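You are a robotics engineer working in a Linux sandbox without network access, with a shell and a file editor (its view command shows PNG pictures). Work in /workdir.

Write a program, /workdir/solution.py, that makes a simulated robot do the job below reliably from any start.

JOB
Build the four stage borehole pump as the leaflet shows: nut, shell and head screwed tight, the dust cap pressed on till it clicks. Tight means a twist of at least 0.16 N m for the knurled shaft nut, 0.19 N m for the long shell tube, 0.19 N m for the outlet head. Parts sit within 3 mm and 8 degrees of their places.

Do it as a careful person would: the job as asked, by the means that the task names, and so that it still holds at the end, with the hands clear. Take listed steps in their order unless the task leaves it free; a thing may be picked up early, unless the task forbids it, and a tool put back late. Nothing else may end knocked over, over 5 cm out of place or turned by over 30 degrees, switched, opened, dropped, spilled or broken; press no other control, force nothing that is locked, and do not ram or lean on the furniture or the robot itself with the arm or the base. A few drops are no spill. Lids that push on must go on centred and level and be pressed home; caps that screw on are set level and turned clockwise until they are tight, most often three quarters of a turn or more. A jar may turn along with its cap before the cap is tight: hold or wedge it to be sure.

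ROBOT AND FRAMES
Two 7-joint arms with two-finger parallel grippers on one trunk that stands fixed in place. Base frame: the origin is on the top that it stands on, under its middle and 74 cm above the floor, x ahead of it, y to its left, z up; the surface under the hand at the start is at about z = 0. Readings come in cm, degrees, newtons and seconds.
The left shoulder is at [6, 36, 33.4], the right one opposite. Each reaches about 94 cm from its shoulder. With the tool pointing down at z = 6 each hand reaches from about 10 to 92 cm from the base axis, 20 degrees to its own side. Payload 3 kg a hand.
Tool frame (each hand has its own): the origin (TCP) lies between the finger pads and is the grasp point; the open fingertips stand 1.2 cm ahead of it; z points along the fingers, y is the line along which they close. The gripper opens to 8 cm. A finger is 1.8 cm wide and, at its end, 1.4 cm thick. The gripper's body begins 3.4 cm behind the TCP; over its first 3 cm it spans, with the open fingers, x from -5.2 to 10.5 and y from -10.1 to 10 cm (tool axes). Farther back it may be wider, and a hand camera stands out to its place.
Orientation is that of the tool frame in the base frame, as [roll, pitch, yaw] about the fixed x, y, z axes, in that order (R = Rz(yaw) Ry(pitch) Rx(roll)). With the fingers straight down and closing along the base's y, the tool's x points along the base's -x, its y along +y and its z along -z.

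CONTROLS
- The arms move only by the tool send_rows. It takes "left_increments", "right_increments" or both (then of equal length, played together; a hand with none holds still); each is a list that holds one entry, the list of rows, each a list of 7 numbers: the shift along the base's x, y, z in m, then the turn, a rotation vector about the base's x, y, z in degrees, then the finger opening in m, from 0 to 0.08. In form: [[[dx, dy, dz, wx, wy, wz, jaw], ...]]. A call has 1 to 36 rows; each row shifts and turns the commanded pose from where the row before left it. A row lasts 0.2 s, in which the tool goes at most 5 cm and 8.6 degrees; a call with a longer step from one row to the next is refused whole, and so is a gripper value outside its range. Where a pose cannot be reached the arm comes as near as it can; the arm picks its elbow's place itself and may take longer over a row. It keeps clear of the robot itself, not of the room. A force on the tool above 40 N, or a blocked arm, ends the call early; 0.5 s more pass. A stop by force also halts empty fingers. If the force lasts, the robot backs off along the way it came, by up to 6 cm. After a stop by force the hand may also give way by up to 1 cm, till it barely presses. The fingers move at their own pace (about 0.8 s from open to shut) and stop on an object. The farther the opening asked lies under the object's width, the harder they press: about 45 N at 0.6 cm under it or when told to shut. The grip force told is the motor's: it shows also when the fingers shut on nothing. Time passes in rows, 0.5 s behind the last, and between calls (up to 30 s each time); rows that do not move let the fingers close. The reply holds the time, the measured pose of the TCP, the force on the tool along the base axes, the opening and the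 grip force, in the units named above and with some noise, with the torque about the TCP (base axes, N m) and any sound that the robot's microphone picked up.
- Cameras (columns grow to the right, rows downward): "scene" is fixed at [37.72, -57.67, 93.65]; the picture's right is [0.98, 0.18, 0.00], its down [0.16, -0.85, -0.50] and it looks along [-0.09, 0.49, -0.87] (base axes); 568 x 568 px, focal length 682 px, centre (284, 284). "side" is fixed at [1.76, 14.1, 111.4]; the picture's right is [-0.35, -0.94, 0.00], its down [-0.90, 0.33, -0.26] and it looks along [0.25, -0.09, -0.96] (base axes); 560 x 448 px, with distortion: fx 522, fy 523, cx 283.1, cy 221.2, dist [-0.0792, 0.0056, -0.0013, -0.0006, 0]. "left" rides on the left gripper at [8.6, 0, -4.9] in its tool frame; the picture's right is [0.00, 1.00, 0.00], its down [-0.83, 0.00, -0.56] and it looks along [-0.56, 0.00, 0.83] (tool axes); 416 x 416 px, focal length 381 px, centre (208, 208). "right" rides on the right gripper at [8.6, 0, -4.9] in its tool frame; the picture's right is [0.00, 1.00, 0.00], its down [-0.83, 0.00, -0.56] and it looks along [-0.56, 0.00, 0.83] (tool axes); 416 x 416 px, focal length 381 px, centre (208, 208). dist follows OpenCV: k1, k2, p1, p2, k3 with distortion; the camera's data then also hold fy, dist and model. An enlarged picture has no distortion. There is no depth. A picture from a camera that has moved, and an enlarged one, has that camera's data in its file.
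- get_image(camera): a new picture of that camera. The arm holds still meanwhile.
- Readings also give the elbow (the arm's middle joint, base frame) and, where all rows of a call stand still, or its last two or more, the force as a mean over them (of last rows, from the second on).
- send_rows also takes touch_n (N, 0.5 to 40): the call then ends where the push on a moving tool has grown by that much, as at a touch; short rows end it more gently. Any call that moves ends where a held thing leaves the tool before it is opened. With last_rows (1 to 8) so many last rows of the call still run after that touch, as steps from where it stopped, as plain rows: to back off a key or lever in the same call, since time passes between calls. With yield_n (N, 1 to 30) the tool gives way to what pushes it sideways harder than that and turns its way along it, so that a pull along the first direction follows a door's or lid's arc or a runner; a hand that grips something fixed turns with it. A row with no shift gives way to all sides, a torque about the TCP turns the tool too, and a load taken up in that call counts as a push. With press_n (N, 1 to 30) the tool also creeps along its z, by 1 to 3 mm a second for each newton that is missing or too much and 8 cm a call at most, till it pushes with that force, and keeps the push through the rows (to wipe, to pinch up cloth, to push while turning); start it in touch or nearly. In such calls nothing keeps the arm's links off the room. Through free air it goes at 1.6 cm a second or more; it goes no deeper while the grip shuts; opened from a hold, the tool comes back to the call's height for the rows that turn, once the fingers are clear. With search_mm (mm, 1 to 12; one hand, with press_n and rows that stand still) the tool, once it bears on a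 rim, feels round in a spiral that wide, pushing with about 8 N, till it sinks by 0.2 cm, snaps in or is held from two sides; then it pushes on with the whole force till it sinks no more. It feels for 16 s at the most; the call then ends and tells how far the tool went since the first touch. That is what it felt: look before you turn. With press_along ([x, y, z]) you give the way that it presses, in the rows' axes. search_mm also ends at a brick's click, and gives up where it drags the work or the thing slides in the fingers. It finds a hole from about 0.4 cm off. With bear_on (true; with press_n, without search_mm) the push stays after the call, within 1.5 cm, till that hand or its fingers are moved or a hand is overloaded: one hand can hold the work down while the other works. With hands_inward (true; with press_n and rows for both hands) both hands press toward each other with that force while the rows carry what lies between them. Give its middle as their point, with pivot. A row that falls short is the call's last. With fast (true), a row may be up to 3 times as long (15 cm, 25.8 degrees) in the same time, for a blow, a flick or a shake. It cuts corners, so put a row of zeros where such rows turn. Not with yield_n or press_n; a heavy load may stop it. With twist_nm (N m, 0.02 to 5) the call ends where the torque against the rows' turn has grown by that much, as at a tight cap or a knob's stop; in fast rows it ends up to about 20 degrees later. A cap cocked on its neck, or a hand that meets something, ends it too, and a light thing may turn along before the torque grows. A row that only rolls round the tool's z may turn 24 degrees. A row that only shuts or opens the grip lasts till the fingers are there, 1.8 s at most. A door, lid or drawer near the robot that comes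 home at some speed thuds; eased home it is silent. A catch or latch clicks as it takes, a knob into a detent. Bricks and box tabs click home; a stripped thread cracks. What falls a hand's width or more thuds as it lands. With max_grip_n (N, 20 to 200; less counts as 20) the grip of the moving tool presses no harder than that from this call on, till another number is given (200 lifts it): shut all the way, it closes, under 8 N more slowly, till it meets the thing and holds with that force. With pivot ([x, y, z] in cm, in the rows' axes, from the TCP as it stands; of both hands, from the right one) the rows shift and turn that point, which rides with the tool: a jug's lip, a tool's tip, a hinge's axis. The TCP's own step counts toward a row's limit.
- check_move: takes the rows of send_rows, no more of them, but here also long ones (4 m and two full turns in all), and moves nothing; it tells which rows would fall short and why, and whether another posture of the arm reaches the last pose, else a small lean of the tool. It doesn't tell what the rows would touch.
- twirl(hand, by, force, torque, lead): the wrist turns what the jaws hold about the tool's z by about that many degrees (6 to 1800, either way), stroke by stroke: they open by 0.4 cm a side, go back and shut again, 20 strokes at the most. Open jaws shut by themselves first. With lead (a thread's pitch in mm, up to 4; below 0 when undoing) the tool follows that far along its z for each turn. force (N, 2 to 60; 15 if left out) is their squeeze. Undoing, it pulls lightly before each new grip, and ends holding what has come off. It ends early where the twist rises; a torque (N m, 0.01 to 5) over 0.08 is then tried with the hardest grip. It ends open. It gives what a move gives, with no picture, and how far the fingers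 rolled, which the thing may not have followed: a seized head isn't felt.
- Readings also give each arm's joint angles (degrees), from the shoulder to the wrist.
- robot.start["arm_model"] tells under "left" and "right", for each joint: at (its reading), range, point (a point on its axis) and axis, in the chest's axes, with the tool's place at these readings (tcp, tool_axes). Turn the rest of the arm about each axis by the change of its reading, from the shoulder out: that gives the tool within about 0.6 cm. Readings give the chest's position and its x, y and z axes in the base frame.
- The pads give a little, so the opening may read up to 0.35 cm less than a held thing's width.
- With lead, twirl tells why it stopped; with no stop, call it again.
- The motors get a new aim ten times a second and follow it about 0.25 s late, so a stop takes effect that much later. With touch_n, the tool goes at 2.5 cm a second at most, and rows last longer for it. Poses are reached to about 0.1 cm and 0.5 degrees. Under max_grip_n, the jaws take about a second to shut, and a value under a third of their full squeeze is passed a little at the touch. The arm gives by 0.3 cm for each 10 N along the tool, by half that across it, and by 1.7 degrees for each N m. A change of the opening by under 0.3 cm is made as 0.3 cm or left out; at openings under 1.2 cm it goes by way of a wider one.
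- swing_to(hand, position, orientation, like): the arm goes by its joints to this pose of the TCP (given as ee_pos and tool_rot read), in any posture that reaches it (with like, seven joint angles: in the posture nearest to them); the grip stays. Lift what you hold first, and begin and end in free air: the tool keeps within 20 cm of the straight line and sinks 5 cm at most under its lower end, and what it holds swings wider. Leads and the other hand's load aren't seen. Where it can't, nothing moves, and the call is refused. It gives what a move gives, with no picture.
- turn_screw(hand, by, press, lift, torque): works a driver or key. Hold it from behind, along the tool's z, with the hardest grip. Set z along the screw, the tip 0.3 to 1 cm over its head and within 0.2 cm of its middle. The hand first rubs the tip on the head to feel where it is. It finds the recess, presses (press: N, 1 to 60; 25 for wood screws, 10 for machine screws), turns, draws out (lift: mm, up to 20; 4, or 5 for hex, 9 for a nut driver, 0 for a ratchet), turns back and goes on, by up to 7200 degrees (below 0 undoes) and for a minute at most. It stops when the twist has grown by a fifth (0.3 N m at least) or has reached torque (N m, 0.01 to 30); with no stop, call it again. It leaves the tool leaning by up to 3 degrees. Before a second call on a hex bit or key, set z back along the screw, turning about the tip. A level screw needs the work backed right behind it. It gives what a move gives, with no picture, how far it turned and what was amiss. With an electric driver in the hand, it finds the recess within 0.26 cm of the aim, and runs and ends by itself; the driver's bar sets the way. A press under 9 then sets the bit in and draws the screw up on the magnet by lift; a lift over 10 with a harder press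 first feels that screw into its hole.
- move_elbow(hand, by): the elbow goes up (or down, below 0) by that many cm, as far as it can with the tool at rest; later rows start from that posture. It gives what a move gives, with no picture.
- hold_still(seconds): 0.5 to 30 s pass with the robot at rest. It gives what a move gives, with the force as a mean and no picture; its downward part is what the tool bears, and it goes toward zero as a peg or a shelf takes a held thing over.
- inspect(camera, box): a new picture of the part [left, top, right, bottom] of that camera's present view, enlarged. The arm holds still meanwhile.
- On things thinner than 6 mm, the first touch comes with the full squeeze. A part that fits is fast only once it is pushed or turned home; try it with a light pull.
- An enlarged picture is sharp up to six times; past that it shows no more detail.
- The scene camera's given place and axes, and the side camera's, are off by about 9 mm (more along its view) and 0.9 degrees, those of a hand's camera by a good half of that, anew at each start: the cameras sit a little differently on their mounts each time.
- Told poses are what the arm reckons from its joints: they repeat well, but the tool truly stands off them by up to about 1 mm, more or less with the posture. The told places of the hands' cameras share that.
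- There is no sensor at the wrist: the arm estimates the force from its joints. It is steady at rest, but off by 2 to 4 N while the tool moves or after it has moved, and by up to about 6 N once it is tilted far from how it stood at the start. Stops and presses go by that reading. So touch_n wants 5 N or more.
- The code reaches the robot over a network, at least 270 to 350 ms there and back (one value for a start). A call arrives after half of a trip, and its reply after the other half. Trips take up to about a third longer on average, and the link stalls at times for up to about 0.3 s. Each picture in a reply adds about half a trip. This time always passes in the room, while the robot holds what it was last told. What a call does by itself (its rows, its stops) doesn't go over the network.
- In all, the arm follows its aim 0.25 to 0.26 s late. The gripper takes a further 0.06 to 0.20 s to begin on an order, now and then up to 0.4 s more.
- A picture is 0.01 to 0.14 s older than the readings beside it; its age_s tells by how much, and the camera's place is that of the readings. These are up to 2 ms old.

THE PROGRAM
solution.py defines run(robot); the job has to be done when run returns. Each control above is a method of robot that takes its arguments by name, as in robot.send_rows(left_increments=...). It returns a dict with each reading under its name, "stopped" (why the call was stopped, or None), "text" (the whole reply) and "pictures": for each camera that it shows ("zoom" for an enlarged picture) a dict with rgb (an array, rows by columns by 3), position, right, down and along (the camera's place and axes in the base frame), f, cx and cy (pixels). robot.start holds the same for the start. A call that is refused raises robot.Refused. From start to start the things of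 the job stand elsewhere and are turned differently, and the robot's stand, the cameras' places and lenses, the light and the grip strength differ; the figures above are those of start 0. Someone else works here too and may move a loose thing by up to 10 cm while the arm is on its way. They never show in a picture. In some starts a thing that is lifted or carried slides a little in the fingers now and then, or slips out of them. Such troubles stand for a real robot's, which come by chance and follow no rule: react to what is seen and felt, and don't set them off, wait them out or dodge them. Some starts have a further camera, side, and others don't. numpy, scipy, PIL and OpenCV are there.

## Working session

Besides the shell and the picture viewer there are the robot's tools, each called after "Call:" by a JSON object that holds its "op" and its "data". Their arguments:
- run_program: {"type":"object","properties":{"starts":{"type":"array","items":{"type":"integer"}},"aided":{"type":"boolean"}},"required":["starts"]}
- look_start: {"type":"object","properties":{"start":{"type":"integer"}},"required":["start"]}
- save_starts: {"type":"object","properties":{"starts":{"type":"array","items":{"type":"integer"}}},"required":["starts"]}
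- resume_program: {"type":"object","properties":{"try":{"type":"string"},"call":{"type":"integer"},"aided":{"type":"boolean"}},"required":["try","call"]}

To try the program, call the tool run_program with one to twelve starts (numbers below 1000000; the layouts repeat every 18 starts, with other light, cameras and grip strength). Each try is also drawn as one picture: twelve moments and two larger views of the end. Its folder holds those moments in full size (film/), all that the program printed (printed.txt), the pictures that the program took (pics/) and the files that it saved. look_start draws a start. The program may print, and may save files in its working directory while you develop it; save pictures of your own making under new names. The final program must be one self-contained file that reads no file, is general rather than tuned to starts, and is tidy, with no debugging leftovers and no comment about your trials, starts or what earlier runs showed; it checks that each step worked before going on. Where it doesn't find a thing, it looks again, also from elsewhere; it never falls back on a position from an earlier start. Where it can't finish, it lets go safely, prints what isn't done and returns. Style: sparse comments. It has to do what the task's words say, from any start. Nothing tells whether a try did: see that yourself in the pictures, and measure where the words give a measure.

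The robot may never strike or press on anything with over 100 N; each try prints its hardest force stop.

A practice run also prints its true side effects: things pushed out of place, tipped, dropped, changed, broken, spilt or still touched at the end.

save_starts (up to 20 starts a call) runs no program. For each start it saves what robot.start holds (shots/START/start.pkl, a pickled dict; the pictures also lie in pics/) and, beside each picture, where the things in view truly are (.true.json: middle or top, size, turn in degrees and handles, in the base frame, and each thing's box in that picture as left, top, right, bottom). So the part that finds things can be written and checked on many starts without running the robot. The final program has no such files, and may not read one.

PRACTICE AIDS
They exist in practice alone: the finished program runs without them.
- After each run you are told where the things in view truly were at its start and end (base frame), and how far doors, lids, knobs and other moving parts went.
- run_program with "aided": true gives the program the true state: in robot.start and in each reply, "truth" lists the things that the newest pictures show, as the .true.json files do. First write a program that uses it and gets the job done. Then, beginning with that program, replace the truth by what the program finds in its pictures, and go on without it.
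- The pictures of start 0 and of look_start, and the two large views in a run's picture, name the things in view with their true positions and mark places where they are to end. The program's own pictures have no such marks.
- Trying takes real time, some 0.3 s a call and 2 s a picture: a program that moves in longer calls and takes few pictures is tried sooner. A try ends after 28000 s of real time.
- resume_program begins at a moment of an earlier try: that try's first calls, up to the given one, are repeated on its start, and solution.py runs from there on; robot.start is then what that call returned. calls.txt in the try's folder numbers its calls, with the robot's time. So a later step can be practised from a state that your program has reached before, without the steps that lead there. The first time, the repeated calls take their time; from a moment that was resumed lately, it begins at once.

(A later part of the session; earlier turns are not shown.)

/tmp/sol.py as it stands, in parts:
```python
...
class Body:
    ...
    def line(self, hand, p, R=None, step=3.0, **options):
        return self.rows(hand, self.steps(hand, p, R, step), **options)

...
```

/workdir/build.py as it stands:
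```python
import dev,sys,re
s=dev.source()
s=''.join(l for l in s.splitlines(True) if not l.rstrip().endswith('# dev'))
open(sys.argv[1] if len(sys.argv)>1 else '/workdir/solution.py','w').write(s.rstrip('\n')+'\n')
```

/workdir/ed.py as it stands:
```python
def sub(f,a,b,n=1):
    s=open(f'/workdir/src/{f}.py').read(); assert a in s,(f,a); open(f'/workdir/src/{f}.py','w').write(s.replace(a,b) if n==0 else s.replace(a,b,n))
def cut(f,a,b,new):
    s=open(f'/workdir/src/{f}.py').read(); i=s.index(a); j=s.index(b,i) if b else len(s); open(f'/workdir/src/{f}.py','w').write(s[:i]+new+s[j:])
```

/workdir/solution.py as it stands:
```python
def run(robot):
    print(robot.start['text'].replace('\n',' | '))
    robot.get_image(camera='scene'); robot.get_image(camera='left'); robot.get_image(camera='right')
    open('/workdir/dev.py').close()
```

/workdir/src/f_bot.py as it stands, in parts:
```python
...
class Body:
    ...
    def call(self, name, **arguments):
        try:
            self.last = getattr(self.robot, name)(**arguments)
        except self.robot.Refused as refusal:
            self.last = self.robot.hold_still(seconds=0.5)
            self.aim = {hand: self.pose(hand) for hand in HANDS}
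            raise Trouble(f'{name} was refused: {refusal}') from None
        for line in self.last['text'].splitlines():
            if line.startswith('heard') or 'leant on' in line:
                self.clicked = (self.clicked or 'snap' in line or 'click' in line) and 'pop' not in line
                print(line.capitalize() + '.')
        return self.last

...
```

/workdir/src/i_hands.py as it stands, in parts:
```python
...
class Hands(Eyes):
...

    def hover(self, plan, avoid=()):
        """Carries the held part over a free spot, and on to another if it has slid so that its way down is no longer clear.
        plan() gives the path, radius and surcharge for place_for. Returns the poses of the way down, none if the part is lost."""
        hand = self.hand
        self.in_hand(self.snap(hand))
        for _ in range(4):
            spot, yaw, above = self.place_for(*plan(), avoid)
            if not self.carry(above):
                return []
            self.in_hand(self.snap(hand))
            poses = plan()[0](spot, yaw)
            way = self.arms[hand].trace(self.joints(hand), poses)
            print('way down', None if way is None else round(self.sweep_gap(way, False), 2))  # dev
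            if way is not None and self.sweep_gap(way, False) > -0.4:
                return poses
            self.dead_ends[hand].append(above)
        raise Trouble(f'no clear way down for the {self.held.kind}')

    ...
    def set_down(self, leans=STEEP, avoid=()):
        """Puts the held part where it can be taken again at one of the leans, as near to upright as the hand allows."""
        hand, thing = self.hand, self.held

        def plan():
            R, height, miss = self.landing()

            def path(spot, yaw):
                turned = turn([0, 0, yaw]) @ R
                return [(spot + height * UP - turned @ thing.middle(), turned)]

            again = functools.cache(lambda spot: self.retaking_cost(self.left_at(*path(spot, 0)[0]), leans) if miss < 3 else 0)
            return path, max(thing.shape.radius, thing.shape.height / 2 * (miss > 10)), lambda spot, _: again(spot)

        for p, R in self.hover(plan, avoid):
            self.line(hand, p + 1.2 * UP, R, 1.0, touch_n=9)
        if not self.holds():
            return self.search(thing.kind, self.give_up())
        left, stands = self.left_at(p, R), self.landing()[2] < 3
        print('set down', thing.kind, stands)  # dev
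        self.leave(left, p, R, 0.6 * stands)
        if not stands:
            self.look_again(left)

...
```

```bash
cd /workdir && cat xp3.py | head -60; grep -rh "leant" runs/07*/printed.txt | cut -c1-300; grep -rh "^t: " runs/07*/printed.txt | head -2 | cut -c1-1200
```

```text
# development harness: logs, state snapshots and truth beside the real program
import pickle,time,traceback
np.set_printoptions(precision=2,suppress=True,linewidth=170)
KEEP=('mount','base','base_yaw','phase','hand','held','fitted','span','aim','jaw','load','room','axis','yaw','pump')
LONG={'sleeve':'sleeve','bowl':'bowl','impeller':'impeller','diffuser':'diffuser','bearing':'bearing','nut':'nut','tube':'tube','head':'head','valve':'valve','cap':'cap'}
def save(b,label):
    def flat(t): return t and {k:v for k,v in vars(t).items() if k!='shape'}
    d={k:getattr(b,k) for k in KEEP if k not in('room','held','empty','pump')}
    d['room']={k:v for k,v in vars(b.room).items() if k not in('arms','things')}; d['things']=[flat(t) for t in b.room.things]; d['held']=flat(b.held)
    d['arm_model']=b.robot.start['arm_model']
    pickle.dump(d,open(f'my/state_{b.robot.n:04d}.pk','wb')); print(f'## state {b.robot.n} {label} t={b.last["t"]} real={time.time()-b.robot.t0:.0f} cpu={time.process_time():.0f}')
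def restore(robot,f):
    d=pickle.load(open(f,'rb')); robot.start['arm_model']=d.pop('arm_model'); b=Fitter(robot)
    def thing(t):
        if t: u=Thing(t['kind'],t['p'],t['R']); vars(u).update(t); return u
    vars(b.room).update(d.pop('room')); b.room.things=[thing(t) for t in d.pop('things')]; b.held=thing(d.pop('held')); vars(b).update(d)
    b.note(b.fitted); return b
def tr(b,kind,near=None):
    T=[t for t in getattr(b.robot,'__dict__').get('truth') or [] if kind in t['name'] and 'centre' in t]
    if near is not None: T=sorted(T,key=lambda t:np.linalg.norm(t['centre']-near))[:1]
    for t in T: print('    TRUE',t['name'],t['centre'],t['yaw'],t.get('tilt'),t.get('foot_top_z'))
def hook(cls,name,before=None,after=None):
    f=getattr(cls,name)
    def g(self,*a,**k):
        if before: before(self,*a)
        r=f(self,*a,**k)
        if after: after(self,*a)
        return r
    setattr(cls,name,g)
def tag(b,kind,*a): b.robot.tag=kind; save(b,kind)
hook(Fitter,'insert',tag); hook(Fitter,'unscrew_tube',lambda b:tag(b,'unscrew'))
hook(Eyes,'study',None,lambda b,g:tr(b,g.kind,g.middle()))
hook(Fitter,'measure',None,lambda b,kind,seat,high:tr(b,kind,b.base[b.hand]+(seat+SHAPES[kind].height/2)*UP))
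hook(Hands,'in_hand',None,lambda b,p:b.held.kind in('tube','impeller') and tr(b,b.held.kind,b.pose(b.hand)[0]))
hook(Hands,'take',lambda b,t,g:t.kind=='tube' and print('    tube end',t.R[:,2]))
_Trouble=Trouble.__init__
def guarded(robot,f,calls=3000,seconds=5000):
    con=dev.tofile(); robot=dev.Spy(robot,calls=calls,seconds=seconds)
    try: f(robot)
    except BaseException: traceback.print_exc(file=sys.stdout)
    print('## end',robot.n,f'real={time.time()-robot.t0:.0f} cpu={time.process_time():.0f}'); sys.stdout.flush()
    L=open('my/log.txt').read().splitlines(); sys.stdout=con
    print('\n'.join([l for l in L if l.startswith(('amiss','Trying','The ','Something','Stopped','Not fitted','The pump','Traceback','## end')) or 'heard' in l][-14:]))
_run=run
def run(robot): guarded(robot,_run)
The left forearm leant on something, up to 49 n.
t: 1714.7 | left_ee_pos: [38.07, -27.89, 27.97] | left_tool_rot: [180.0, 0.0, 110.0] | left_contact_force: [0.8, -0.6, -0.6] | left_wrist_torque: [-0.12, -0.04, 0.03] | left_grip_width: 1.06 | left_finger_force: 0.0 | left_joint angles: [59.9, 32.8, 4.6, 79.4, -2.7, 67.8, -5.2] | left_elbow: [17.51, 14.91, 55.5] | right_ee_pos: [36.14, -61.2, 41.53] | right_tool_rot: [179.9, 0.1, 140.2] | right_contact_force: [-0.1, 0.3, -1.4] | right_wrist_torque: [-0.17, 0.1, -0.09] | right_grip_width: 7.26 | right_finger_force: 0.1 | right_joint angles: [-40.1, -30.1, 0.1, 136.2, 0.2, 73.9, -0.3] | right_elbow: [-0.69, -30.41, 64.9] | left joints allow a turn about the tool's z of: [220.0, -130.0] | chest position: [0.03, 0.01, 33.41] | chest axes: [[1.0, 0.0, 0.0], [0.0, 1.0, 0.0], [0.0, 0.0, 1.0]] | heard: thud | stopped in row 3 (left hand): the held thing left the tool; the commanded pose is now the measured one
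```

```bash
cd /workdir && grep -rh "stopped" runs/*/my/log.txt 2>/dev/null | sed 's/.*stopped/stopped/' | cut -c1-200 | sed 's/[0-9.]\+/N/g' | sort | uniq -c | sort -rn | head -12; grep -rh "limit" runs/*/my/log.txt 2>/dev/null | cut -c1-260 | head -5; ls runs | wc -l
```

```text
    340 stopped in row N (left hand): the force on the tool changed by as much as was asked; the commanded pose now lies on the row's line, as far along as the tool got
    316 stopped in row N (right hand): the force on the tool changed by as much as was asked; the commanded pose now lies on the row's line, as far along as the tool got
    151 stopped: the twist at the wrist rose to the torque asked for
     36 stopped in row N (left hand): the arm was blocked (forearm on something outside); the commanded pose is now the measured one
     14 stopped in row N (right hand): the held thing left the tool; the commanded pose is now the measured one
     12 stopped: it has come off its thread and is still held
     11 stopped in row N (right hand): it sank and bears again, or is held from two sides; the commanded pose is now the measured one
      9 stopped in row N (left hand): it sank and bears again, or is held from two sides; the commanded pose is now the measured one
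      7 stopped in row N (left hand): the held thing left the tool; the commanded pose is now the measured one
      4 stopped in row N (left hand): the arm was blocked; the commanded pose is now the measured one
      4 stopped in row N (left hand): the arm was blocked (hand on something outside); the commanded pose is now the measured one
      3 stopped (right hand): the held thing left the tool; the commanded pose is now the measured one
      >> stopped (left hand): the force on the tool passed its limit at 40 N (the readings are from after the stop); the commanded pose is now the measured one
      >> stopped in row 16 (left hand): the force on the tool passed its limit at 40 N (the readings are from after the stop); the commanded pose is now the measured one
      >> stopped in row 25 (left hand): the force on the tool passed its limit at 40 N (the readings are from after the stop); the commanded pose is now the measured one
      >> stopped in row 7 (right hand): the force on the tool passed its limit at 40 N (the readings are from after the stop); the commanded pose is now the measured one
Stopped: stopped in row 7 (right hand): the force on the tool passed its limit at 40 N (the readings are from after the stop); the commanded pose is now the measured one.
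208
```

```bash
cd /workdir && cat > /tmp/e.py <<'EOF'
from ed import *
sub('f_bot', """            if line.startswith('heard') or 'leant on' in line:
                self.clicked = (self.clicked or 'snap' in line or 'click' in line) and 'pop' not in line
                print(line.capitalize() + '.')
""", """            if line.startswith('heard'):
                self.clicked = (self.clicked or 'snap' in line or 'click' in line) and 'pop' not in line
            if any(words in line for words in ('heard:', 'leant on', 'was blocked', 'passed its limit')):
                print(f"At {self.last['t']:.0f} s: {line}")
""")
s=open('src/i_hands.py').read()
s=s.replace('def hover(self, plan','def poise(self, plan').replace('self.hover(','self.poise(')
open('src/i_hands.py','w').write(s)
EOF
python3 - < /tmp/e.py && python3 build.py && python3 -m py_compile solution.py && awk 'length>140' solution.py | wc -l && grep -c "# dev" solution.py; grep -n "poise\|heard" solution.py; cp solution.py keep/sol_h.py; rm -rf keep/src_h; cp -r src keep/src_h; grep -rh "heard" runs/*/my/log.txt | sed 's/.*heard/heard/' | cut -c1-40 | sort | uniq -c | sort -rn | head -5; python3 -m pyflakes solution.py 2>&1 | head
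```

```text
0
0
666:            if line.startswith('heard'):
668:            if any(words in line for words in ('heard:', 'leant on', 'was blocked', 'passed its limit')):
1675:    def poise(self, plan, avoid=()):
1713:        for p, R in self.poise(plan, avoid):
1735:        for p, R in self.poise(lambda: (path, thing.shape.height / 2, functools.cache(again))):
     40 heard: snap
     15 heard: thud
      1 heard: thud, thud
      1 heard: thud | hardest press of base, tru
python3.13: No module named pyflakes
```

Call:
{"op": "run_program", "data": {"starts": [290,291,292,293,294,295,296,297,298,299,300,301]}}

```text
start 290: the program ran to its end; ended at 3081 s after 1311 calls; force stops 2, the hardest at 54 N; side effects: none; picture: runs/074_start290/film.png
truly, at the start (base frame, cm): strainer sleeve middle [45.0, 16.4, 1.4], turned -25.0 degrees; stage bowl middle [37.5, -15.0, 0.8], turned -173.0 degrees; stage impeller middle [48.2, 7.1, 0.9], turned -45.0 degrees; diffuser plate middle [18.1, 14.0, 0.5], turned -101.0 degrees; stage bowl middle [32.1, 13.7, 0.8], turned -161.0 degrees; stage impeller middle [44.6, -24.3, 0.9], turned 128.0 degrees; diffuser plate middle [23.9, 29.0, 0.5], turned 62.0 degrees; stage bowl middle [7.7, 19.4, 0.8], turned 169.0 degrees; stage impeller middle [48.6, -6.8, 0.9], turned 140.0 degrees; diffuser plate middle [10.8, -18.8, 0.5], turned -47.0 degrees; stage bowl middle [55.5, 27.2, 0.8], turned 91.0 degrees; stage impeller middle [44.2, -34.3, 0.9], turned 6.0 degrees; diffuser plate middle [17.1, -5.9, 0.5], turned 138.0 degrees; top bearing middle [46.3, -15.7, 0.7], turned 139.0 degrees; check valve middle [25.7, -6.4, 2.1], turned -83.0 degrees; knurled shaft nut middle [43.7, 26.2, 0.6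], turned -17.0 degrees
truly, at the end (base frame, cm): strainer sleeve middle [38.5, -1.0, 4.4], turned -105.0 degrees; stage bowl middle [38.5, -1.0, 7.6], turned -153.0 degrees; stage impeller middle [38.5, -1.0, 8.2], turned -90.0 degrees; diffuser plate middle [38.5, -1.0, 8.7], turned -81.0 degrees; stage bowl middle [38.5, -1.0, 9.8], turned -171.0 degrees; stage impeller middle [38.5, -1.0, 10.4], turned 151.0 degrees; diffuser plate middle [38.5, -0.9, 13.0], turned 91.0 degrees; stage bowl middle [38.5, -1.0, 11.9], turned -131.0 degrees; stage impeller middle [38.5, -1.0, 14.7], turned 151.0 degrees; diffuser plate middle [38.5, -1.0, 10.8], turned -87.0 degrees; stage bowl middle [38.5, -1.0, 14.1], turned 41.0 degrees; stage impeller middle [38.5, -1.0, 12.6], turned 31.0 degrees; diffuser plate middle [38.5, -1.0, 15.2], turned -150.0 degrees; top bearing middle [38.5, -1.0, 16.2], turned 99.0 degrees; check valve middle [25.7, -6.4, 2.1], turned -83.0 degrees; knurled shaft nut middle [38.5, -1.0, 17.7], turned -85.0 degrees
The tube has to be reversed.
At 1959 s: stopped in row 2 (right hand): the force on the tool passed its limit at 43 N (the readings are from after the stop); the commanded pose is now the measured one
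Trying again: stopped in row 2 (right hand): the force on the tool passed its limit at 43 N (the readings are from after the stop); the commanded pose is now the measured one.
At 1964 s: stopped in row 2 (right hand): the force on the tool passed its limit at 54 N (the readings are from after the stop); the commanded pose is now the measured one
Trying again: the missing head is nowhere to be seen.
Trying again: the missing head is nowhere to be seen.
Stopped: no clear way for the left arm.
Stopped: no clear way for the left arm.
Not fitted: head, valve, cap.

start 291: the program ran to its end; ended at 1522 s after 702 calls; force stops 0; side effects: none; picture: runs/074_start291/film.png
truly, at the start (base frame, cm): strainer sleeve middle [26.3, -15.2, 1.4], turned 5.0 degrees; stage bowl middle [30.9, 21.6, 0.8], turned 139.0 degrees; stage impeller middle [26.9, -39.5, 0.9], turned 67.0 degrees; diffuser plate middle [48.5, -10.9, 0.5], turned -79.0 degrees; stage bowl middle [32.6, 39.1, 0.8], turned 134.0 degrees; stage impeller middle [19.8, -25.9, 0.9], turned -148.0 degrees; diffuser plate middle [43.9, 26.0, 0.5], turned 12.0 degrees; stage bowl middle [10.8, 15.7, 0.8], turned 129.0 degrees; stage impeller middle [18.1, -13.1, 0.9], turned 121.0 degrees; diffuser plate middle [47.7, -19.3, 0.5], turned 177.0 degrees; stage bowl middle [28.3, 9.3, 0.8], turned 47.0 degrees; stage impeller middle [42.4, -38.4, 0.9], turned 116.0 degrees; diffuser plate middle [26.8, -28.9, 0.5], turned 4.0 degrees; top bearing middle [23.7, -3.9, 0.7], turned -6.0 degrees; check valve middle [38.5, -26.2, 2.1], turned -168.0 degrees; knurled shaft nut middle [16.6, 9.2, 0.6], turned -165.0 degrees
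truly, at the end (base frame, cm): strainer sleeve middle [38.4, -6.0, 4.4], turned -66.0 degrees; stage bowl middle [38.5, -6.0, 11.9], turned 108.0 degrees; stage impeller middle [38.5, -6.0, 14.7], turned 90.0 degrees; diffuser plate middle [38.5, -6.0, 15.2], turned -88.0 degrees; stage bowl middle [38.5, -6.0, 9.8], turned -76.0 degrees; stage impeller middle [38.5, -6.0, 12.6], turned 90.0 degrees; diffuser plate middle [38.5, -6.0, 13.0], turned -88.0 degrees; stage bowl middle [38.4, -6.0, 14.1], turned 179.0 degrees; stage impeller middle [38.5, -6.0, 10.4], turned 151.0 degrees; diffuser plate middle [38.5, -6.0, 10.8], turned -83.0 degrees; stage bowl middle [38.5, -6.0, 7.6], turned 29.0 degrees; stage impeller middle [38.5, -6.0, 8.2], turned 150.0 degrees; diffuser plate middle [38.5, -6.0, 8.7], turned 24.0 degrees; top bearing middle [38.5, -6.0, 16.2], turned -36.0 degrees; check valve middle [38.5, -6.0, 21.4], turned -119.0 degrees; knurled shaft nut middle [38.5, -6.0, 17.7], turned 144.0 degrees
At 1506 s: heard: snap
The pump is built.

start 292: the program ran to its end; ended at 1901 s after 909 calls; force stops 0; side effects: none; picture: runs/074_start292/film.png
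truly, at the start (base frame, cm): strainer sleeve middle [24.3, -14.4, 1.4], turned 74.0 degrees; stage bowl middle [19.7, -2.1, 0.8], turned -76.0 degrees; stage impeller middle [30.3, 9.8, 0.9], turned 166.0 degrees; diffuser plate middle [21.1, 19.4, 0.5], turned -175.0 degrees; stage bowl middle [49.6, 38.2, 0.8], turned 164.0 degrees; stage impeller middle [11.8, -11.7, 0.9], turned -63.0 degrees; diffuser plate middle [38.3, 25.6, 0.5], turned 81.0 degrees; stage bowl middle [40.2, 35.3, 0.8], turned 7.0 degrees; stage impeller middle [38.2, -30.8, 0.9], turned -141.0 degrees; diffuser plate middle [46.1, -32.6, 0.5], turned 145.0 degrees; stage bowl middle [48.4, -10.9, 0.8], turned 174.0 degrees; stage impeller middle [39.5, -20.5, 0.9], turned 44.0 degrees; diffuser plate middle [49.0, -22.5, 0.5], turned -165.0 degrees; top bearing middle [28.5, -45.9, 0.7], turned -2.0 degrees; check valve middle [19.4, -26.1, 2.1], turned -53.0 degrees; knurled shaft nut middle [24.3, 8.7, 0.6], turned 175.0 degrees
truly, at the end (base frame, cm): strainer sleeve middle [38.5, -1.0, 4.4], turned 83.0 degrees; stage bowl middle [38.5, -1.0, 7.6], turned -106.0 degrees; stage impeller middle [38.5, -1.0, 8.2], turned 150.0 degrees; diffuser plate middle [38.5, -1.0, 10.8], turned -166.0 degrees; stage bowl middle [38.5, -1.0, 11.9], turned 104.0 degrees; stage impeller middle [38.5, -1.0, 14.7], turned -89.0 degrees; diffuser plate middle [38.5, -1.0, 13.0], turned 36.0 degrees; stage bowl middle [38.5, -1.0, 9.8], turned -173.0 degrees; stage impeller middle [38.5, -1.0, 12.6], turned -91.0 degrees; diffuser plate middle [38.5, -1.0, 8.7], turned -175.0 degrees; stage bowl middle [38.5, -1.0, 14.1], turned -136.0 degrees; stage impeller middle [38.5, -1.0, 10.4], turned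 89.0 degrees; diffuser plate middle [38.5, -1.0, 15.2], turned -156.0 degrees; top bearing middle [38.5, -1.0, 16.2], turned 62.0 degrees; check valve middle [38.5, -1.0, 21.4], turned -135.0 degrees; knurled shaft nut middle [38.5, -1.0, 17.7], turned 148.0 degrees
The sleeve is not where it was seen.
At 1885 s: heard: snap
The pump is built.

start 293: the program ran to its end; ended at 2131 s after 922 calls; force stops 1, the hardest at 40 N; side effects: none; picture: runs/074_start293/film.png
truly, at the start (base frame, cm): strainer sleeve middle [47.1, 12.6, 1.4], turned -50.0 degrees; stage bowl middle [54.6, 43.5, 0.8], turned 147.0 degrees; stage impeller middle [10.7, 24.8, 0.9], turned 9.0 degrees; diffuser plate middle [36.6, 30.8, 0.5], turned 59.0 degrees; stage bowl middle [21.1, 19.7, 0.8], turned -93.0 degrees; stage impeller middle [40.4, -15.1, 0.9], turned -32.0 degrees; diffuser plate middle [23.8, 39.3, 0.5], turned -135.0 degrees; stage bowl middle [19.3, 31.5, 0.8], turned 8.0 degrees; stage impeller middle [8.7, 12.0, 0.9], turned 3.0 degrees; diffuser plate middle [29.8, 20.3, 0.5], turned 109.0 degrees; stage bowl middle [45.1, 27.4, 0.8], turned -133.0 degrees; stage impeller middle [28.5, -3.3, 0.9], turned 43.0 degrees; diffuser plate middle [20.9, -10.0, 0.5], turned 111.0 degrees; top bearing middle [40.4, -7.1, 0.7], turned 4.0 degrees; check valve middle [44.2, -24.6, 2.1], turned -16.0 degrees; knurled shaft nut middle [39.5, -1.1, 0.6], turned 35.0 degrees
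truly, at the end (base frame, cm): strainer sleeve middle [38.5, 14.0, 4.4], turned -21.0 degrees; stage bowl middle [38.5, 14.0, 9.8], turned 77.0 degrees; stage impeller middle [38.5, 14.0, 14.7], turned 29.0 degrees; diffuser plate middle [38.5, 14.0, 10.8], turned -110.0 degrees; stage bowl middle [38.5, 14.0, 7.6], turned -83.0 degrees; stage impeller middle [38.5, 14.0, 8.2], turned -30.0 degrees; diffuser plate middle [38.5, 14.0, 13.0], turned -15.0 degrees; stage bowl middle [38.5, 14.0, 14.1], turned -73.0 degrees; stage impeller middle [38.5, 14.0, 12.6], turned 30.0 degrees; diffuser plate middle [38.5, 14.0, 15.2], turned 109.0 degrees; stage bowl middle [38.5, 14.0, 11.9], turned 136.0 degrees; stage impeller middle [38.5, 14.0, 10.4], turned 90.0 degrees; diffuser plate middle [38.5, 14.0, 8.7], turned 111.0 degrees; top bearing middle [38.5, 14.0, 16.2], turned 16.0 degrees; check valve middle [38.6, 14.0, 21.4], turned 75.0 degrees; knurled shaft nut middle [38.5, 14.0, 17.7], turned 45.0 degrees
The impeller did not stay in the fingers.
At 1439 s: stopped in row 1 (right hand): the force on the tool passed its limit at 40 N (the readings are from after the stop); the commanded pose is now the measured one
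The tube has to be reversed.
At 2115 s: heard: snap
The pump is built.

start 294: the program ran to its end; ended at 2125 s after 929 calls; force stops 0; side effects: none; picture: runs/074_start294/film.png
truly, at the start (base frame, cm): strainer sleeve middle [19.6, 15.4, 1.4], turned -31.0 degrees; stage bowl middle [48.3, 21.7, 0.8], turned 163.0 degrees; stage impeller middle [16.3, -44.2, 0.9], turned -37.0 degrees; diffuser plate middle [18.6, 24.7, 0.5], turned -157.0 degrees; stage bowl middle [43.2, 6.3, 0.8], turned 166.0 degrees; stage impeller middle [32.1, -46.9, 0.9], turned 1.0 degrees; diffuser plate middle [45.9, 14.1, 0.5], turned 96.0 degrees; stage bowl middle [30.4, 14.0, 0.8], turned 166.0 degrees; stage impeller middle [11.4, -20.4, 0.9], turned -97.0 degrees; diffuser plate middle [34.4, -23.6, 0.5], turned -11.0 degrees; stage bowl middle [38.5, 26.2, 0.8], turned -139.0 degrees; stage impeller middle [51.7, -35.8, 0.9], turned 18.0 degrees; diffuser plate middle [25.9, -10.6, 0.5], turned 25.0 degrees; top bearing middle [17.9, -16.8, 0.7], turned 87.0 degrees; check valve middle [47.3, -29.8, 2.1], turned 4.0 degrees; knurled shaft nut middle [47.4, -3.8, 0.6], turned -72.0 degrees
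truly, at the end (base frame, cm): strainer sleeve middle [38.5, -6.0, 4.4], turned -30.0 degrees; stage bowl middle [38.6, -6.0, 14.1], turned 124.0 degrees; stage impeller middle [38.5, -6.0, 14.7], turned 31.0 degrees; diffuser plate middle [38.4, -6.0, 10.8], turned -136.0 degrees; stage bowl middle [38.5, -6.0, 9.8], turned 127.0 degrees; stage impeller middle [38.5, -6.0, 10.4], turned -29.0 degrees; diffuser plate middle [38.5, -6.0, 8.7], turned 26.0 degrees; stage bowl middle [38.5, -6.0, 7.6], turned 146.0 degrees; stage impeller middle [38.5, -6.0, 12.6], turned 149.0 degrees; diffuser plate middle [38.5, -6.0, 15.2], turned 1.0 degrees; stage bowl middle [38.5, -6.0, 11.9], turned 163.0 degrees; stage impeller middle [38.5, -6.0, 8.2], turned 31.0 degrees; diffuser plate middle [38.5, -6.0, 13.0], turned -44.0 degrees; top bearing middle [38.5, -6.0, 16.2], turned 128.0 degrees; check valve middle [38.5, -6.0, 21.4], turned 16.0 degrees; knurled shaft nut middle [38.5, -6.0, 17.7], turned -43.0 degrees
The tube is not where it was seen.
The tube has to be reversed.
At 2109 s: heard: snap
The pump is built.

start 295: the program ran to its end; ended at 1631 s after 761 calls; force stops 0; side effects: none; picture: runs/074_start295/film.png
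truly, at the start (base frame, cm): strainer sleeve middle [20.0, 26.9, 1.4], turned 31.0 degrees; stage bowl middle [28.4, 7.5, 0.8], turned -152.0 degrees; stage impeller middle [36.0, 3.9, 0.9], turned 130.0 degrees; diffuser plate middle [22.1, 18.3, 0.5], turned 79.0 degrees; stage bowl middle [29.8, 32.0, 0.8], turned 11.0 degrees; stage impeller middle [35.2, -3.4, 0.9], turned -7.0 degrees; diffuser plate middle [25.1, 51.9, 0.5], turned -3.0 degrees; stage bowl middle [28.2, 41.2, 0.8], turned -126.0 degrees; stage impeller middle [22.0, -1.0, 0.9], turned 50.0 degrees; diffuser plate middle [26.2, -19.9, 0.5], turned 88.0 degrees; stage bowl middle [33.4, 24.1, 0.8], turned 16.0 degrees; stage impeller middle [28.6, -4.5, 0.9], turned 161.0 degrees; diffuser plate middle [45.7, -17.0, 0.5], turned -161.0 degrees; top bearing middle [13.3, 13.0, 0.7], turned -130.0 degrees; check valve middle [12.1, 2.1, 2.1], turned 36.0 degrees; knurled shaft nut middle [49.9, 38.6, 0.6], turned 140.0 degrees
truly, at the end (base frame, cm): strainer sleeve middle [38.5, 14.0, 4.4], turned 60.0 degrees; stage bowl middle [38.5, 14.0, 11.9], turned -91.0 degrees; stage impeller middle [38.5, 14.0, 12.6], turned 151.0 degrees; diffuser plate middle [38.5, 14.0, 10.8], turned 109.0 degrees; stage bowl middle [38.5, 14.0, 7.6], turned -20.0 degrees; stage impeller middle [38.5, 14.0, 10.4], turned 31.0 degrees; diffuser plate middle [38.5, 14.0, 8.7], turned -64.0 degrees; stage bowl middle [38.5, 14.0, 9.8], turned -165.0 degrees; stage impeller middle [38.5, 14.0, 8.2], turned 90.0 degrees; diffuser plate middle [38.5, 14.0, 13.0], turned 104.0 degrees; stage bowl middle [38.5, 14.0, 14.1], turned 25.0 degrees; stage impeller middle [38.5, 14.0, 14.7], turned 151.0 degrees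; diffuser plate middle [38.5, 14.0, 15.2], turned -167.0 degrees; top bearing middle [38.5, 14.0, 16.2], turned -98.0 degrees; check valve middle [38.5, 14.0, 21.4], turned -141.0 degrees; knurled shaft nut middle [38.5, 14.0, 17.7], turned 83.0 degrees
The bowl did not stay in the fingers.
The valve slipped out on the way.
At 1616 s: heard: snap
The pump is built.

start 296: the program ran to its end; ended at 2297 s after 1008 calls; force stops 0; side effects: none; picture: runs/074_start296/film.png
truly, at the start (base frame, cm): strainer sleeve middle [25.5, 6.7, 1.4], turned 22.0 degrees; stage bowl middle [29.7, 15.6, 0.8], turned 132.0 degrees; stage impeller middle [18.1, 1.9, 0.9], turned -166.0 degrees; diffuser plate middle [9.2, 8.8, 0.5], turned 44.0 degrees; stage bowl middle [26.7, 26.4, 0.8], turned -106.0 degrees; stage impeller middle [44.9, -28.6, 0.9], turned -132.0 degrees; diffuser plate middle [49.2, 7.3, 0.5], turned 176.0 degrees; stage bowl middle [41.8, 35.4, 0.8], turned -172.0 degrees; stage impeller middle [40.8, -5.5, 0.9], turned -151.0 degrees; diffuser plate middle [33.6, -24.5, 0.5], turned 74.0 degrees; stage bowl middle [38.7, 16.7, 0.8], turned -166.0 degrees; stage impeller middle [25.0, -1.3, 0.9], turned -152.0 degrees; diffuser plate middle [21.0, -14.3, 0.5], turned -173.0 degrees; top bearing middle [22.2, -28.9, 0.7], turned 47.0 degrees; check valve middle [48.9, -9.1, 2.1], turned 10.0 degrees; knurled shaft nut middle [43.9, 26.2, 0.6], turned 25.0 degrees
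truly, at the end (base frame, cm): strainer sleeve middle [38.5, 4.0, 4.4], turned 2.0 degrees; stage bowl middle [38.5, 4.0, 7.6], turned 132.0 degrees; stage impeller middle [38.5, 4.0, 8.2], turned 150.0 degrees; diffuser plate middle [38.5, 4.0, 13.0], turned 125.0 degrees; stage bowl middle [38.5, 4.0, 14.1], turned -134.0 degrees; stage impeller middle [38.5, 4.0, 10.4], turned -89.0 degrees; diffuser plate middle [38.5, 4.0, 15.2], turned 146.0 degrees; stage bowl middle [38.5, 4.0, 9.8], turned 9.0 degrees; stage impeller middle [38.5, 4.0, 14.7], turned -149.0 degrees; diffuser plate middle [38.5, 4.0, 8.7], turned 134.0 degrees; stage bowl middle [38.5, 4.0, 11.9], turned -136.0 degrees; stage impeller middle [38.5, 4.0, 12.6], turned -152.0 degrees; diffuser plate middle [38.5, 4.0, 10.8], turned 147.0 degrees; top bearing middle [38.5, 4.0, 16.2], turned 108.0 degrees; check valve middle [38.5, 4.0, 21.4], turned 31.0 degrees; knurled shaft nut middle [38.5, 4.0, 17.7], turned 2.0 degrees
The diffuser did not stay in the fingers.
The diffuser did not stay in the fingers.
The nut did not stay in the fingers.
Something is in the way to the tube.
The tube has to be reversed.
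At 2281 s: heard: snap
The pump is built.

start 297: the program ran to its end; ended at 2229 s after 918 calls; force stops 0; side effects: none; picture: runs/074_start297/film.png
truly, at the start (base frame, cm): strainer sleeve middle [8.7, 17.5, 1.4], turned -60.0 degrees; stage bowl middle [17.5, 8.7, 0.8], turned 126.0 degrees; stage impeller middle [30.0, -10.5, 0.9], turned 28.0 degrees; diffuser plate middle [26.5, 47.4, 0.5], turned 165.0 degrees; stage bowl middle [29.2, 32.9, 0.8], turned -11.0 degrees; stage impeller middle [50.9, -26.7, 0.9], turned -158.0 degrees; diffuser plate middle [37.2, 25.4, 0.5], turned -149.0 degrees; stage bowl middle [19.1, 28.3, 0.8], turned -95.0 degrees; stage impeller middle [21.7, -20.8, 0.9], turned -143.0 degrees; diffuser plate middle [47.3, 8.3, 0.5], turned -166.0 degrees; stage bowl middle [40.0, 38.5, 0.8], turned -2.0 degrees; stage impeller middle [27.2, -1.3, 0.9], turned 170.0 degrees; diffuser plate middle [32.5, -21.0, 0.5], turned -75.0 degrees; top bearing middle [39.2, -6.8, 0.7], turned 70.0 degrees; check valve middle [49.9, -5.6, 2.1], turned -156.0 degrees; knurled shaft nut middle [40.2, 14.2, 0.6], turned -30.0 degrees
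truly, at the end (base frame, cm): strainer sleeve middle [38.5, 4.0, 4.4], turned 25.0 degrees; stage bowl middle [38.5, 4.0, 11.9], turned 156.0 degrees; stage impeller middle [38.5, 4.0, 12.6], turned 29.0 degrees; diffuser plate middle [38.5, 4.0, 10.8], turned 103.0 degrees; stage bowl middle [38.5, 4.0, 9.8], turned -47.0 degrees; stage impeller middle [38.5, 4.0, 8.2], turned -149.0 degrees; diffuser plate middle [38.4, 4.0, 13.0], turned -149.0 degrees; stage bowl middle [38.4, 4.0, 14.1], turned -155.0 degrees; stage impeller middle [38.5, 4.0, 14.7], turned 31.0 degrees; diffuser plate middle [38.5, 4.0, 15.2], turned -113.0 degrees; stage bowl middle [38.5, 4.0, 7.6], turned 167.0 degrees; stage impeller middle [38.5, 4.0, 10.4], turned -149.0 degrees; diffuser plate middle [38.5, 4.0, 8.7], turned -45.0 degrees; top bearing middle [38.5, 4.0, 16.2], turned 71.0 degrees; check valve middle [38.5, 4.0, 21.4], turned -133.0 degrees; knurled shaft nut middle [38.5, 4.0, 17.7], turned -66.0 degrees
The impeller did not stay in the fingers.
The tube slipped out on the way.
The diffuser is not where it was seen.
The tube has to be reversed.
At 2212 s: heard: snap
The pump is built.

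start 298: the program ran to its end; ended at 2007 s after 853 calls; force stops 0; side effects: none; picture: runs/074_start298/film.png
truly, at the start (base frame, cm): strainer sleeve middle [22.2, -5.0, 1.4], turned -96.0 degrees; stage bowl middle [26.1, 16.7, 0.8], turned -167.0 degrees; stage impeller middle [31.1, -5.2, 0.9], turned 171.0 degrees; diffuser plate middle [14.4, -0.9, 0.5], turned 170.0 degrees; stage bowl middle [51.4, 37.5, 0.8], turned -67.0 degrees; stage impeller middle [35.6, -15.8, 0.9], turned -119.0 degrees; diffuser plate middle [27.5, 41.3, 0.5], turned -113.0 degrees; stage bowl middle [18.4, 27.7, 0.8], turned -127.0 degrees; stage impeller middle [16.8, -24.2, 0.9], turned 62.0 degrees; diffuser plate middle [47.5, -11.5, 0.5], turned -175.0 degrees; stage bowl middle [43.7, 13.4, 0.8], turned -134.0 degrees; stage impeller middle [35.8, -36.4, 0.9], turned -105.0 degrees; diffuser plate middle [27.7, -14.1, 0.5], turned 151.0 degrees; top bearing middle [13.7, -14.4, 0.7], turned 152.0 degrees; check valve middle [47.7, 5.3, 2.1], turned -45.0 degrees; knurled shaft nut middle [37.8, -5.3, 0.6], turned -173.0 degrees
truly, at the end (base frame, cm): strainer sleeve middle [38.5, 4.0, 4.4], turned -99.0 degrees; stage bowl middle [38.5, 4.0, 7.6], turned -157.0 degrees; stage impeller middle [38.5, 4.0, 8.2], turned 150.0 degrees; diffuser plate middle [38.5, 4.0, 10.8], turned 164.0 degrees; stage bowl middle [38.5, 4.0, 11.9], turned -144.0 degrees; stage impeller middle [38.5, 4.0, 10.4], turned -87.0 degrees; diffuser plate middle [38.5, 4.0, 13.0], turned -162.0 degrees; stage bowl middle [38.5, 4.0, 9.8], turned -105.0 degrees; stage impeller middle [38.5, 4.0, 14.7], turned 91.0 degrees; diffuser plate middle [38.5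, 4.0, 15.2], turned -134.0 degrees; stage bowl middle [38.5, 4.0, 14.1], turned -143.0 degrees; stage impeller middle [38.5, 4.0, 12.6], turned -150.0 degrees; diffuser plate middle [38.5, 4.0, 8.7], turned -178.0 degrees; top bearing middle [38.5, 4.0, 16.2], turned -117.0 degrees; check valve middle [38.5, 4.0, 21.4], turned -5.0 degrees; knurled shaft nut middle [38.5, 4.0, 17.7], turned -153.0 degrees
The tube has to be reversed.
At 1992 s: heard: snap
The pump is built.

start 299: the program ran to its end; ended at 1608 s after 768 calls; force stops 0; side effects: none; picture: runs/074_start299/film.png
truly, at the start (base frame, cm): strainer sleeve middle [12.1, 0.9, 1.4], turned -6.0 degrees; stage bowl middle [8.0, 16.7, 0.8], turned -70.0 degrees; stage impeller middle [19.4, -25.8, 0.9], turned 95.0 degrees; diffuser plate middle [44.2, 27.1, 0.5], turned -165.0 degrees; stage bowl middle [21.6, 10.3, 0.8], turned -24.0 degrees; stage impeller middle [23.0, -11.6, 0.9], turned 46.0 degrees; diffuser plate middle [36.1, 33.8, 0.5], turned 50.0 degrees; stage bowl middle [18.0, 21.7, 0.8], turned 94.0 degrees; stage impeller middle [29.0, -19.3, 0.9], turned 37.0 degrees; diffuser plate middle [9.4, -16.2, 0.5], turned 173.0 degrees; stage bowl middle [34.6, 12.7, 0.8], turned 43.0 degrees; stage impeller middle [49.1, 13.7, 0.9], turned 167.0 degrees; diffuser plate middle [32.8, -42.4, 0.5], turned 13.0 degrees; top bearing middle [48.2, 3.5, 0.7], turned -63.0 degrees; check valve middle [55.3, -33.9, 2.1], turned -29.0 degrees; knurled shaft nut middle [25.0, -0.4, 0.6], turned 93.0 degrees
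truly, at the end (base frame, cm): strainer sleeve middle [38.5, -6.0, 4.4], turned -14.0 degrees; stage bowl middle [38.5, -6.0, 14.1], turned -10.0 degrees; stage impeller middle [38.5, -6.0, 14.7], turned -28.0 degrees; diffuser plate middle [38.5, -6.0, 10.8], turned 144.0 degrees; stage bowl middle [38.5, -6.0, 11.9], turned -42.0 degrees; stage impeller middle [38.5, -6.0, 10.4], turned 89.0 degrees; diffuser plate middle [38.5, -6.0, 13.0], turned -16.0 degrees; stage bowl middle [38.5, -6.1, 9.8], turned 83.0 degrees; stage impeller middle [38.5, -6.0, 12.6], turned 31.0 degrees; diffuser plate middle [38.5, -6.0, 15.2], turned 97.0 degrees; stage bowl middle [38.5, -6.0, 7.6], turned 2.0 degrees; stage impeller middle [38.5, -6.0, 8.2], turned 148.0 degrees; diffuser plate middle [38.5, -6.0, 8.7], turned 62.0 degrees; top bearing middle [38.5, -6.0, 16.2], turned -83.0 degrees; check valve middle [38.5, -5.9, 21.4], turned 24.0 degrees; knurled shaft nut middle [38.5, -6.0, 17.7], turned 89.0 degrees
The bowl did not stay in the fingers.
The head did not stay in the fingers.
At 1592 s: heard: snap
The pump is built.

start 300: the program ran to its end; ended at 2085 s after 886 calls; force stops 0; side effects: none; picture: runs/074_start300/film.png
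truly, at the start (base frame, cm): strainer sleeve middle [15.6, 12.0, 1.4], turned 138.0 degrees; stage bowl middle [13.9, -4.1, 0.8], turned 14.0 degrees; stage impeller middle [49.4, 4.6, 0.9], turned 57.0 degrees; diffuser plate middle [23.0, 45.1, 0.5], turned -48.0 degrees; stage bowl middle [46.0, 51.6, 0.8], turned 179.0 degrees; stage impeller middle [24.1, -13.5, 0.9], turned 170.0 degrees; diffuser plate middle [48.0, 17.2, 0.5], turned -167.0 degrees; stage bowl middle [19.4, 24.0, 0.8], turned 173.0 degrees; stage impeller middle [41.8, -14.3, 0.9], turned -170.0 degrees; diffuser plate middle [10.4, -15.2, 0.5], turned -21.0 degrees; stage bowl middle [32.2, 40.4, 0.8], turned 87.0 degrees; stage impeller middle [21.6, 2.1, 0.9], turned 52.0 degrees; diffuser plate middle [32.8, -14.3, 0.5], turned -28.0 degrees; top bearing middle [32.0, 19.6, 0.7], turned 56.0 degrees; check valve middle [23.6, -20.8, 2.1], turned 56.0 degrees; knurled shaft nut middle [38.4, 26.5, 0.6], turned -106.0 degrees
truly, at the end (base frame, cm): strainer sleeve middle [38.5, 9.0, 4.4], turned -150.0 degrees; stage bowl middle [38.5, 9.0, 11.9], turned 25.0 degrees; stage impeller middle [38.5, 9.0, 14.7], turned 98.0 degrees; diffuser plate middle [38.5, 9.0, 10.9], turned -113.0 degrees; stage bowl middle [38.5, 9.0, 9.8], turned 122.0 degrees; stage impeller middle [38.5, 9.0, 8.2], turned -146.0 degrees; diffuser plate middle [38.5, 9.0, 15.2], turned -158.0 degrees; stage bowl middle [38.5, 9.0, 14.1], turned 165.0 degrees; stage impeller middle [38.5, 9.0, 10.4], turned -151.0 degrees; diffuser plate middle [38.5, 9.0, 13.0], turned -45.0 degrees; stage bowl middle [38.5, 9.0, 7.6], turned 36.0 degrees; stage impeller middle [38.5, 9.0, 12.6], turned 90.0 degrees;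 diffuser plate middle [38.5, 9.0, 8.7], turned -8.0 degrees; top bearing middle [38.5, 9.0, 16.2], turned 42.0 degrees; check valve middle [38.5, 9.0, 21.4], turned -124.0 degrees; knurled shaft nut middle [38.5, 9.0, 17.7], turned -91.0 degrees
The sleeve did not stay in the fingers.
The tube has to be reversed.
At 2070 s: heard: snap
The pump is built.

start 301: the program ran to its end; ended at 2187 s after 922 calls; force stops 0; side effects: none; picture: runs/074_start301/film.png
truly, at the start (base frame, cm): strainer sleeve middle [38.0, -19.7, 1.4], turned 71.0 degrees; stage bowl middle [27.9, -13.7, 0.8], turned 156.0 degrees; stage impeller middle [49.0, -7.5, 0.9], turned -118.0 degrees; diffuser plate middle [26.4, 13.2, 0.5], turned -178.0 degrees; stage bowl middle [47.2, 15.6, 0.8], turned 28.0 degrees; stage impeller middle [24.9, -36.3, 0.9], turned 9.0 degrees; diffuser plate middle [35.3, 15.9, 0.5], turned 170.0 degrees; stage bowl middle [27.5, 26.6, 0.8], turned 36.0 degrees; stage impeller middle [20.5, -16.8, 0.9], turned -92.0 degrees; diffuser plate middle [28.5, -24.9, 0.5], turned 55.0 degrees; stage bowl middle [28.6, -2.3, 0.8], turned 91.0 degrees; stage impeller middle [20.4, -45.8, 0.9], turned 132.0 degrees; diffuser plate middle [32.6, -37.3, 0.5], turned -71.0 degrees; top bearing middle [27.2, 4.8, 0.7], turned -154.0 degrees; check valve middle [11.4, -11.5, 2.1], turned 140.0 degrees; knurled shaft nut middle [49.4, 6.8, 0.6], turned -33.0 degrees
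truly, at the end (base frame, cm): strainer sleeve middle [38.5, -6.0, 4.4], turned -180.0 degrees; stage bowl middle [38.5, -6.0, 7.6], turned 154.0 degrees; stage impeller middle [38.5, -6.0, 14.7], turned -147.0 degrees; diffuser plate middle [38.5, -6.0, 8.7], turned 167.0 degrees; stage bowl middle [38.5, -6.0, 14.1], turned 9.0 degrees; stage impeller middle [38.5, -6.0, 12.6], turned 30.0 degrees; diffuser plate middle [38.5, -6.0, 15.2], turned -177.0 degrees; stage bowl middle [38.5, -6.0, 9.8], turned 47.0 degrees; stage impeller middle [38.5, -6.0, 8.2], turned -87.0 degrees; diffuser plate middle [38.5, -6.0, 13.0], turned 59.0 degrees; stage bowl middle [38.5, -6.0, 11.9], turned -6.0 degrees; stage impeller middle [38.5, -6.0, 10.4], turned -149.0 degrees; diffuser plate middle [38.5, -6.0, 10.9], turned -35.0 degrees; top bearing middle [38.5, -6.0, 16.2], turned -158.0 degrees; check valve middle [38.6, -6.0, 21.4], turned -148.0 degrees; knurled shaft nut middle [38.5, -6.0, 17.7], turned -65.0 degrees
The diffuser did not stay in the fingers.
The bearing did not stay in the fingers.
The tube has to be reversed.
Trying again: no clear way for the left arm.
At 2170 s: heard: snap
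The pump is built.
```

```bash
cd /workdir && cat /tmp/ends.py && python3 /tmp/ends.py 074 && cat /tmp/cs.py && ls runs/074_start290 runs/074_start290/film && ls runs/074_start290/pics | wc -l
```

```text
from PIL import Image, ImageDraw
import glob,sys
W=300
ds=sorted(glob.glob(f'/workdir/runs/{sys.argv[1]}_start*'))
sheet=Image.new('RGB',(W*4,W*3))
for i,d in enumerate(ds):
    fs=sorted(glob.glob(f'{d}/pics/*_zoom.png'), key=lambda f:int(f.split('/')[-1].split('_')[0]))
    im=Image.open(fs[-1]).convert('RGB').resize((W,W))
    ImageDraw.Draw(im).text((5,5),f'{d[-3:]} {fs[-1].split("/")[-1]}',fill=(255,255,0))
    sheet.paste(im,((i%4)*W,(i//4)*W))
sheet.save('/tmp/ends.png')
import sys
run,lo,hi=sys.argv[1],int(sys.argv[2]),int(sys.argv[3])
t0=0;out=[]
for l in open(f'/workdir/runs/{run}/calls.txt'):
    n,t,_,name=l.split(); n=int(n); t=float(t)
    if lo<=n<=hi:
        s={'send_rows':'r','hold_still':'h','swing_to':f'{n}S','inspect':f'{n}I','get_image':f'{n}G','check_move':'c','twirl':f'\n{n}TW'}[name]
        out.append(s+(f'({t-t0:.1f})' if name in('send_rows','swing_to') and len(sys.argv)>4 else ''))
    t0=t
print(' '.join(out))
runs/074_start290:
calls.txt
film
film.png
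pics
printed.txt
solution.py

runs/074_start290/film:
00_0s.png
01_56s.png
02_149s.png
03_248s.png
04_388s.png
05_598s.png
06_920s.png
07_1199s.png
08_1544s.png
09_1975s.png
10_2704s.png
11_3081s.png
480
```

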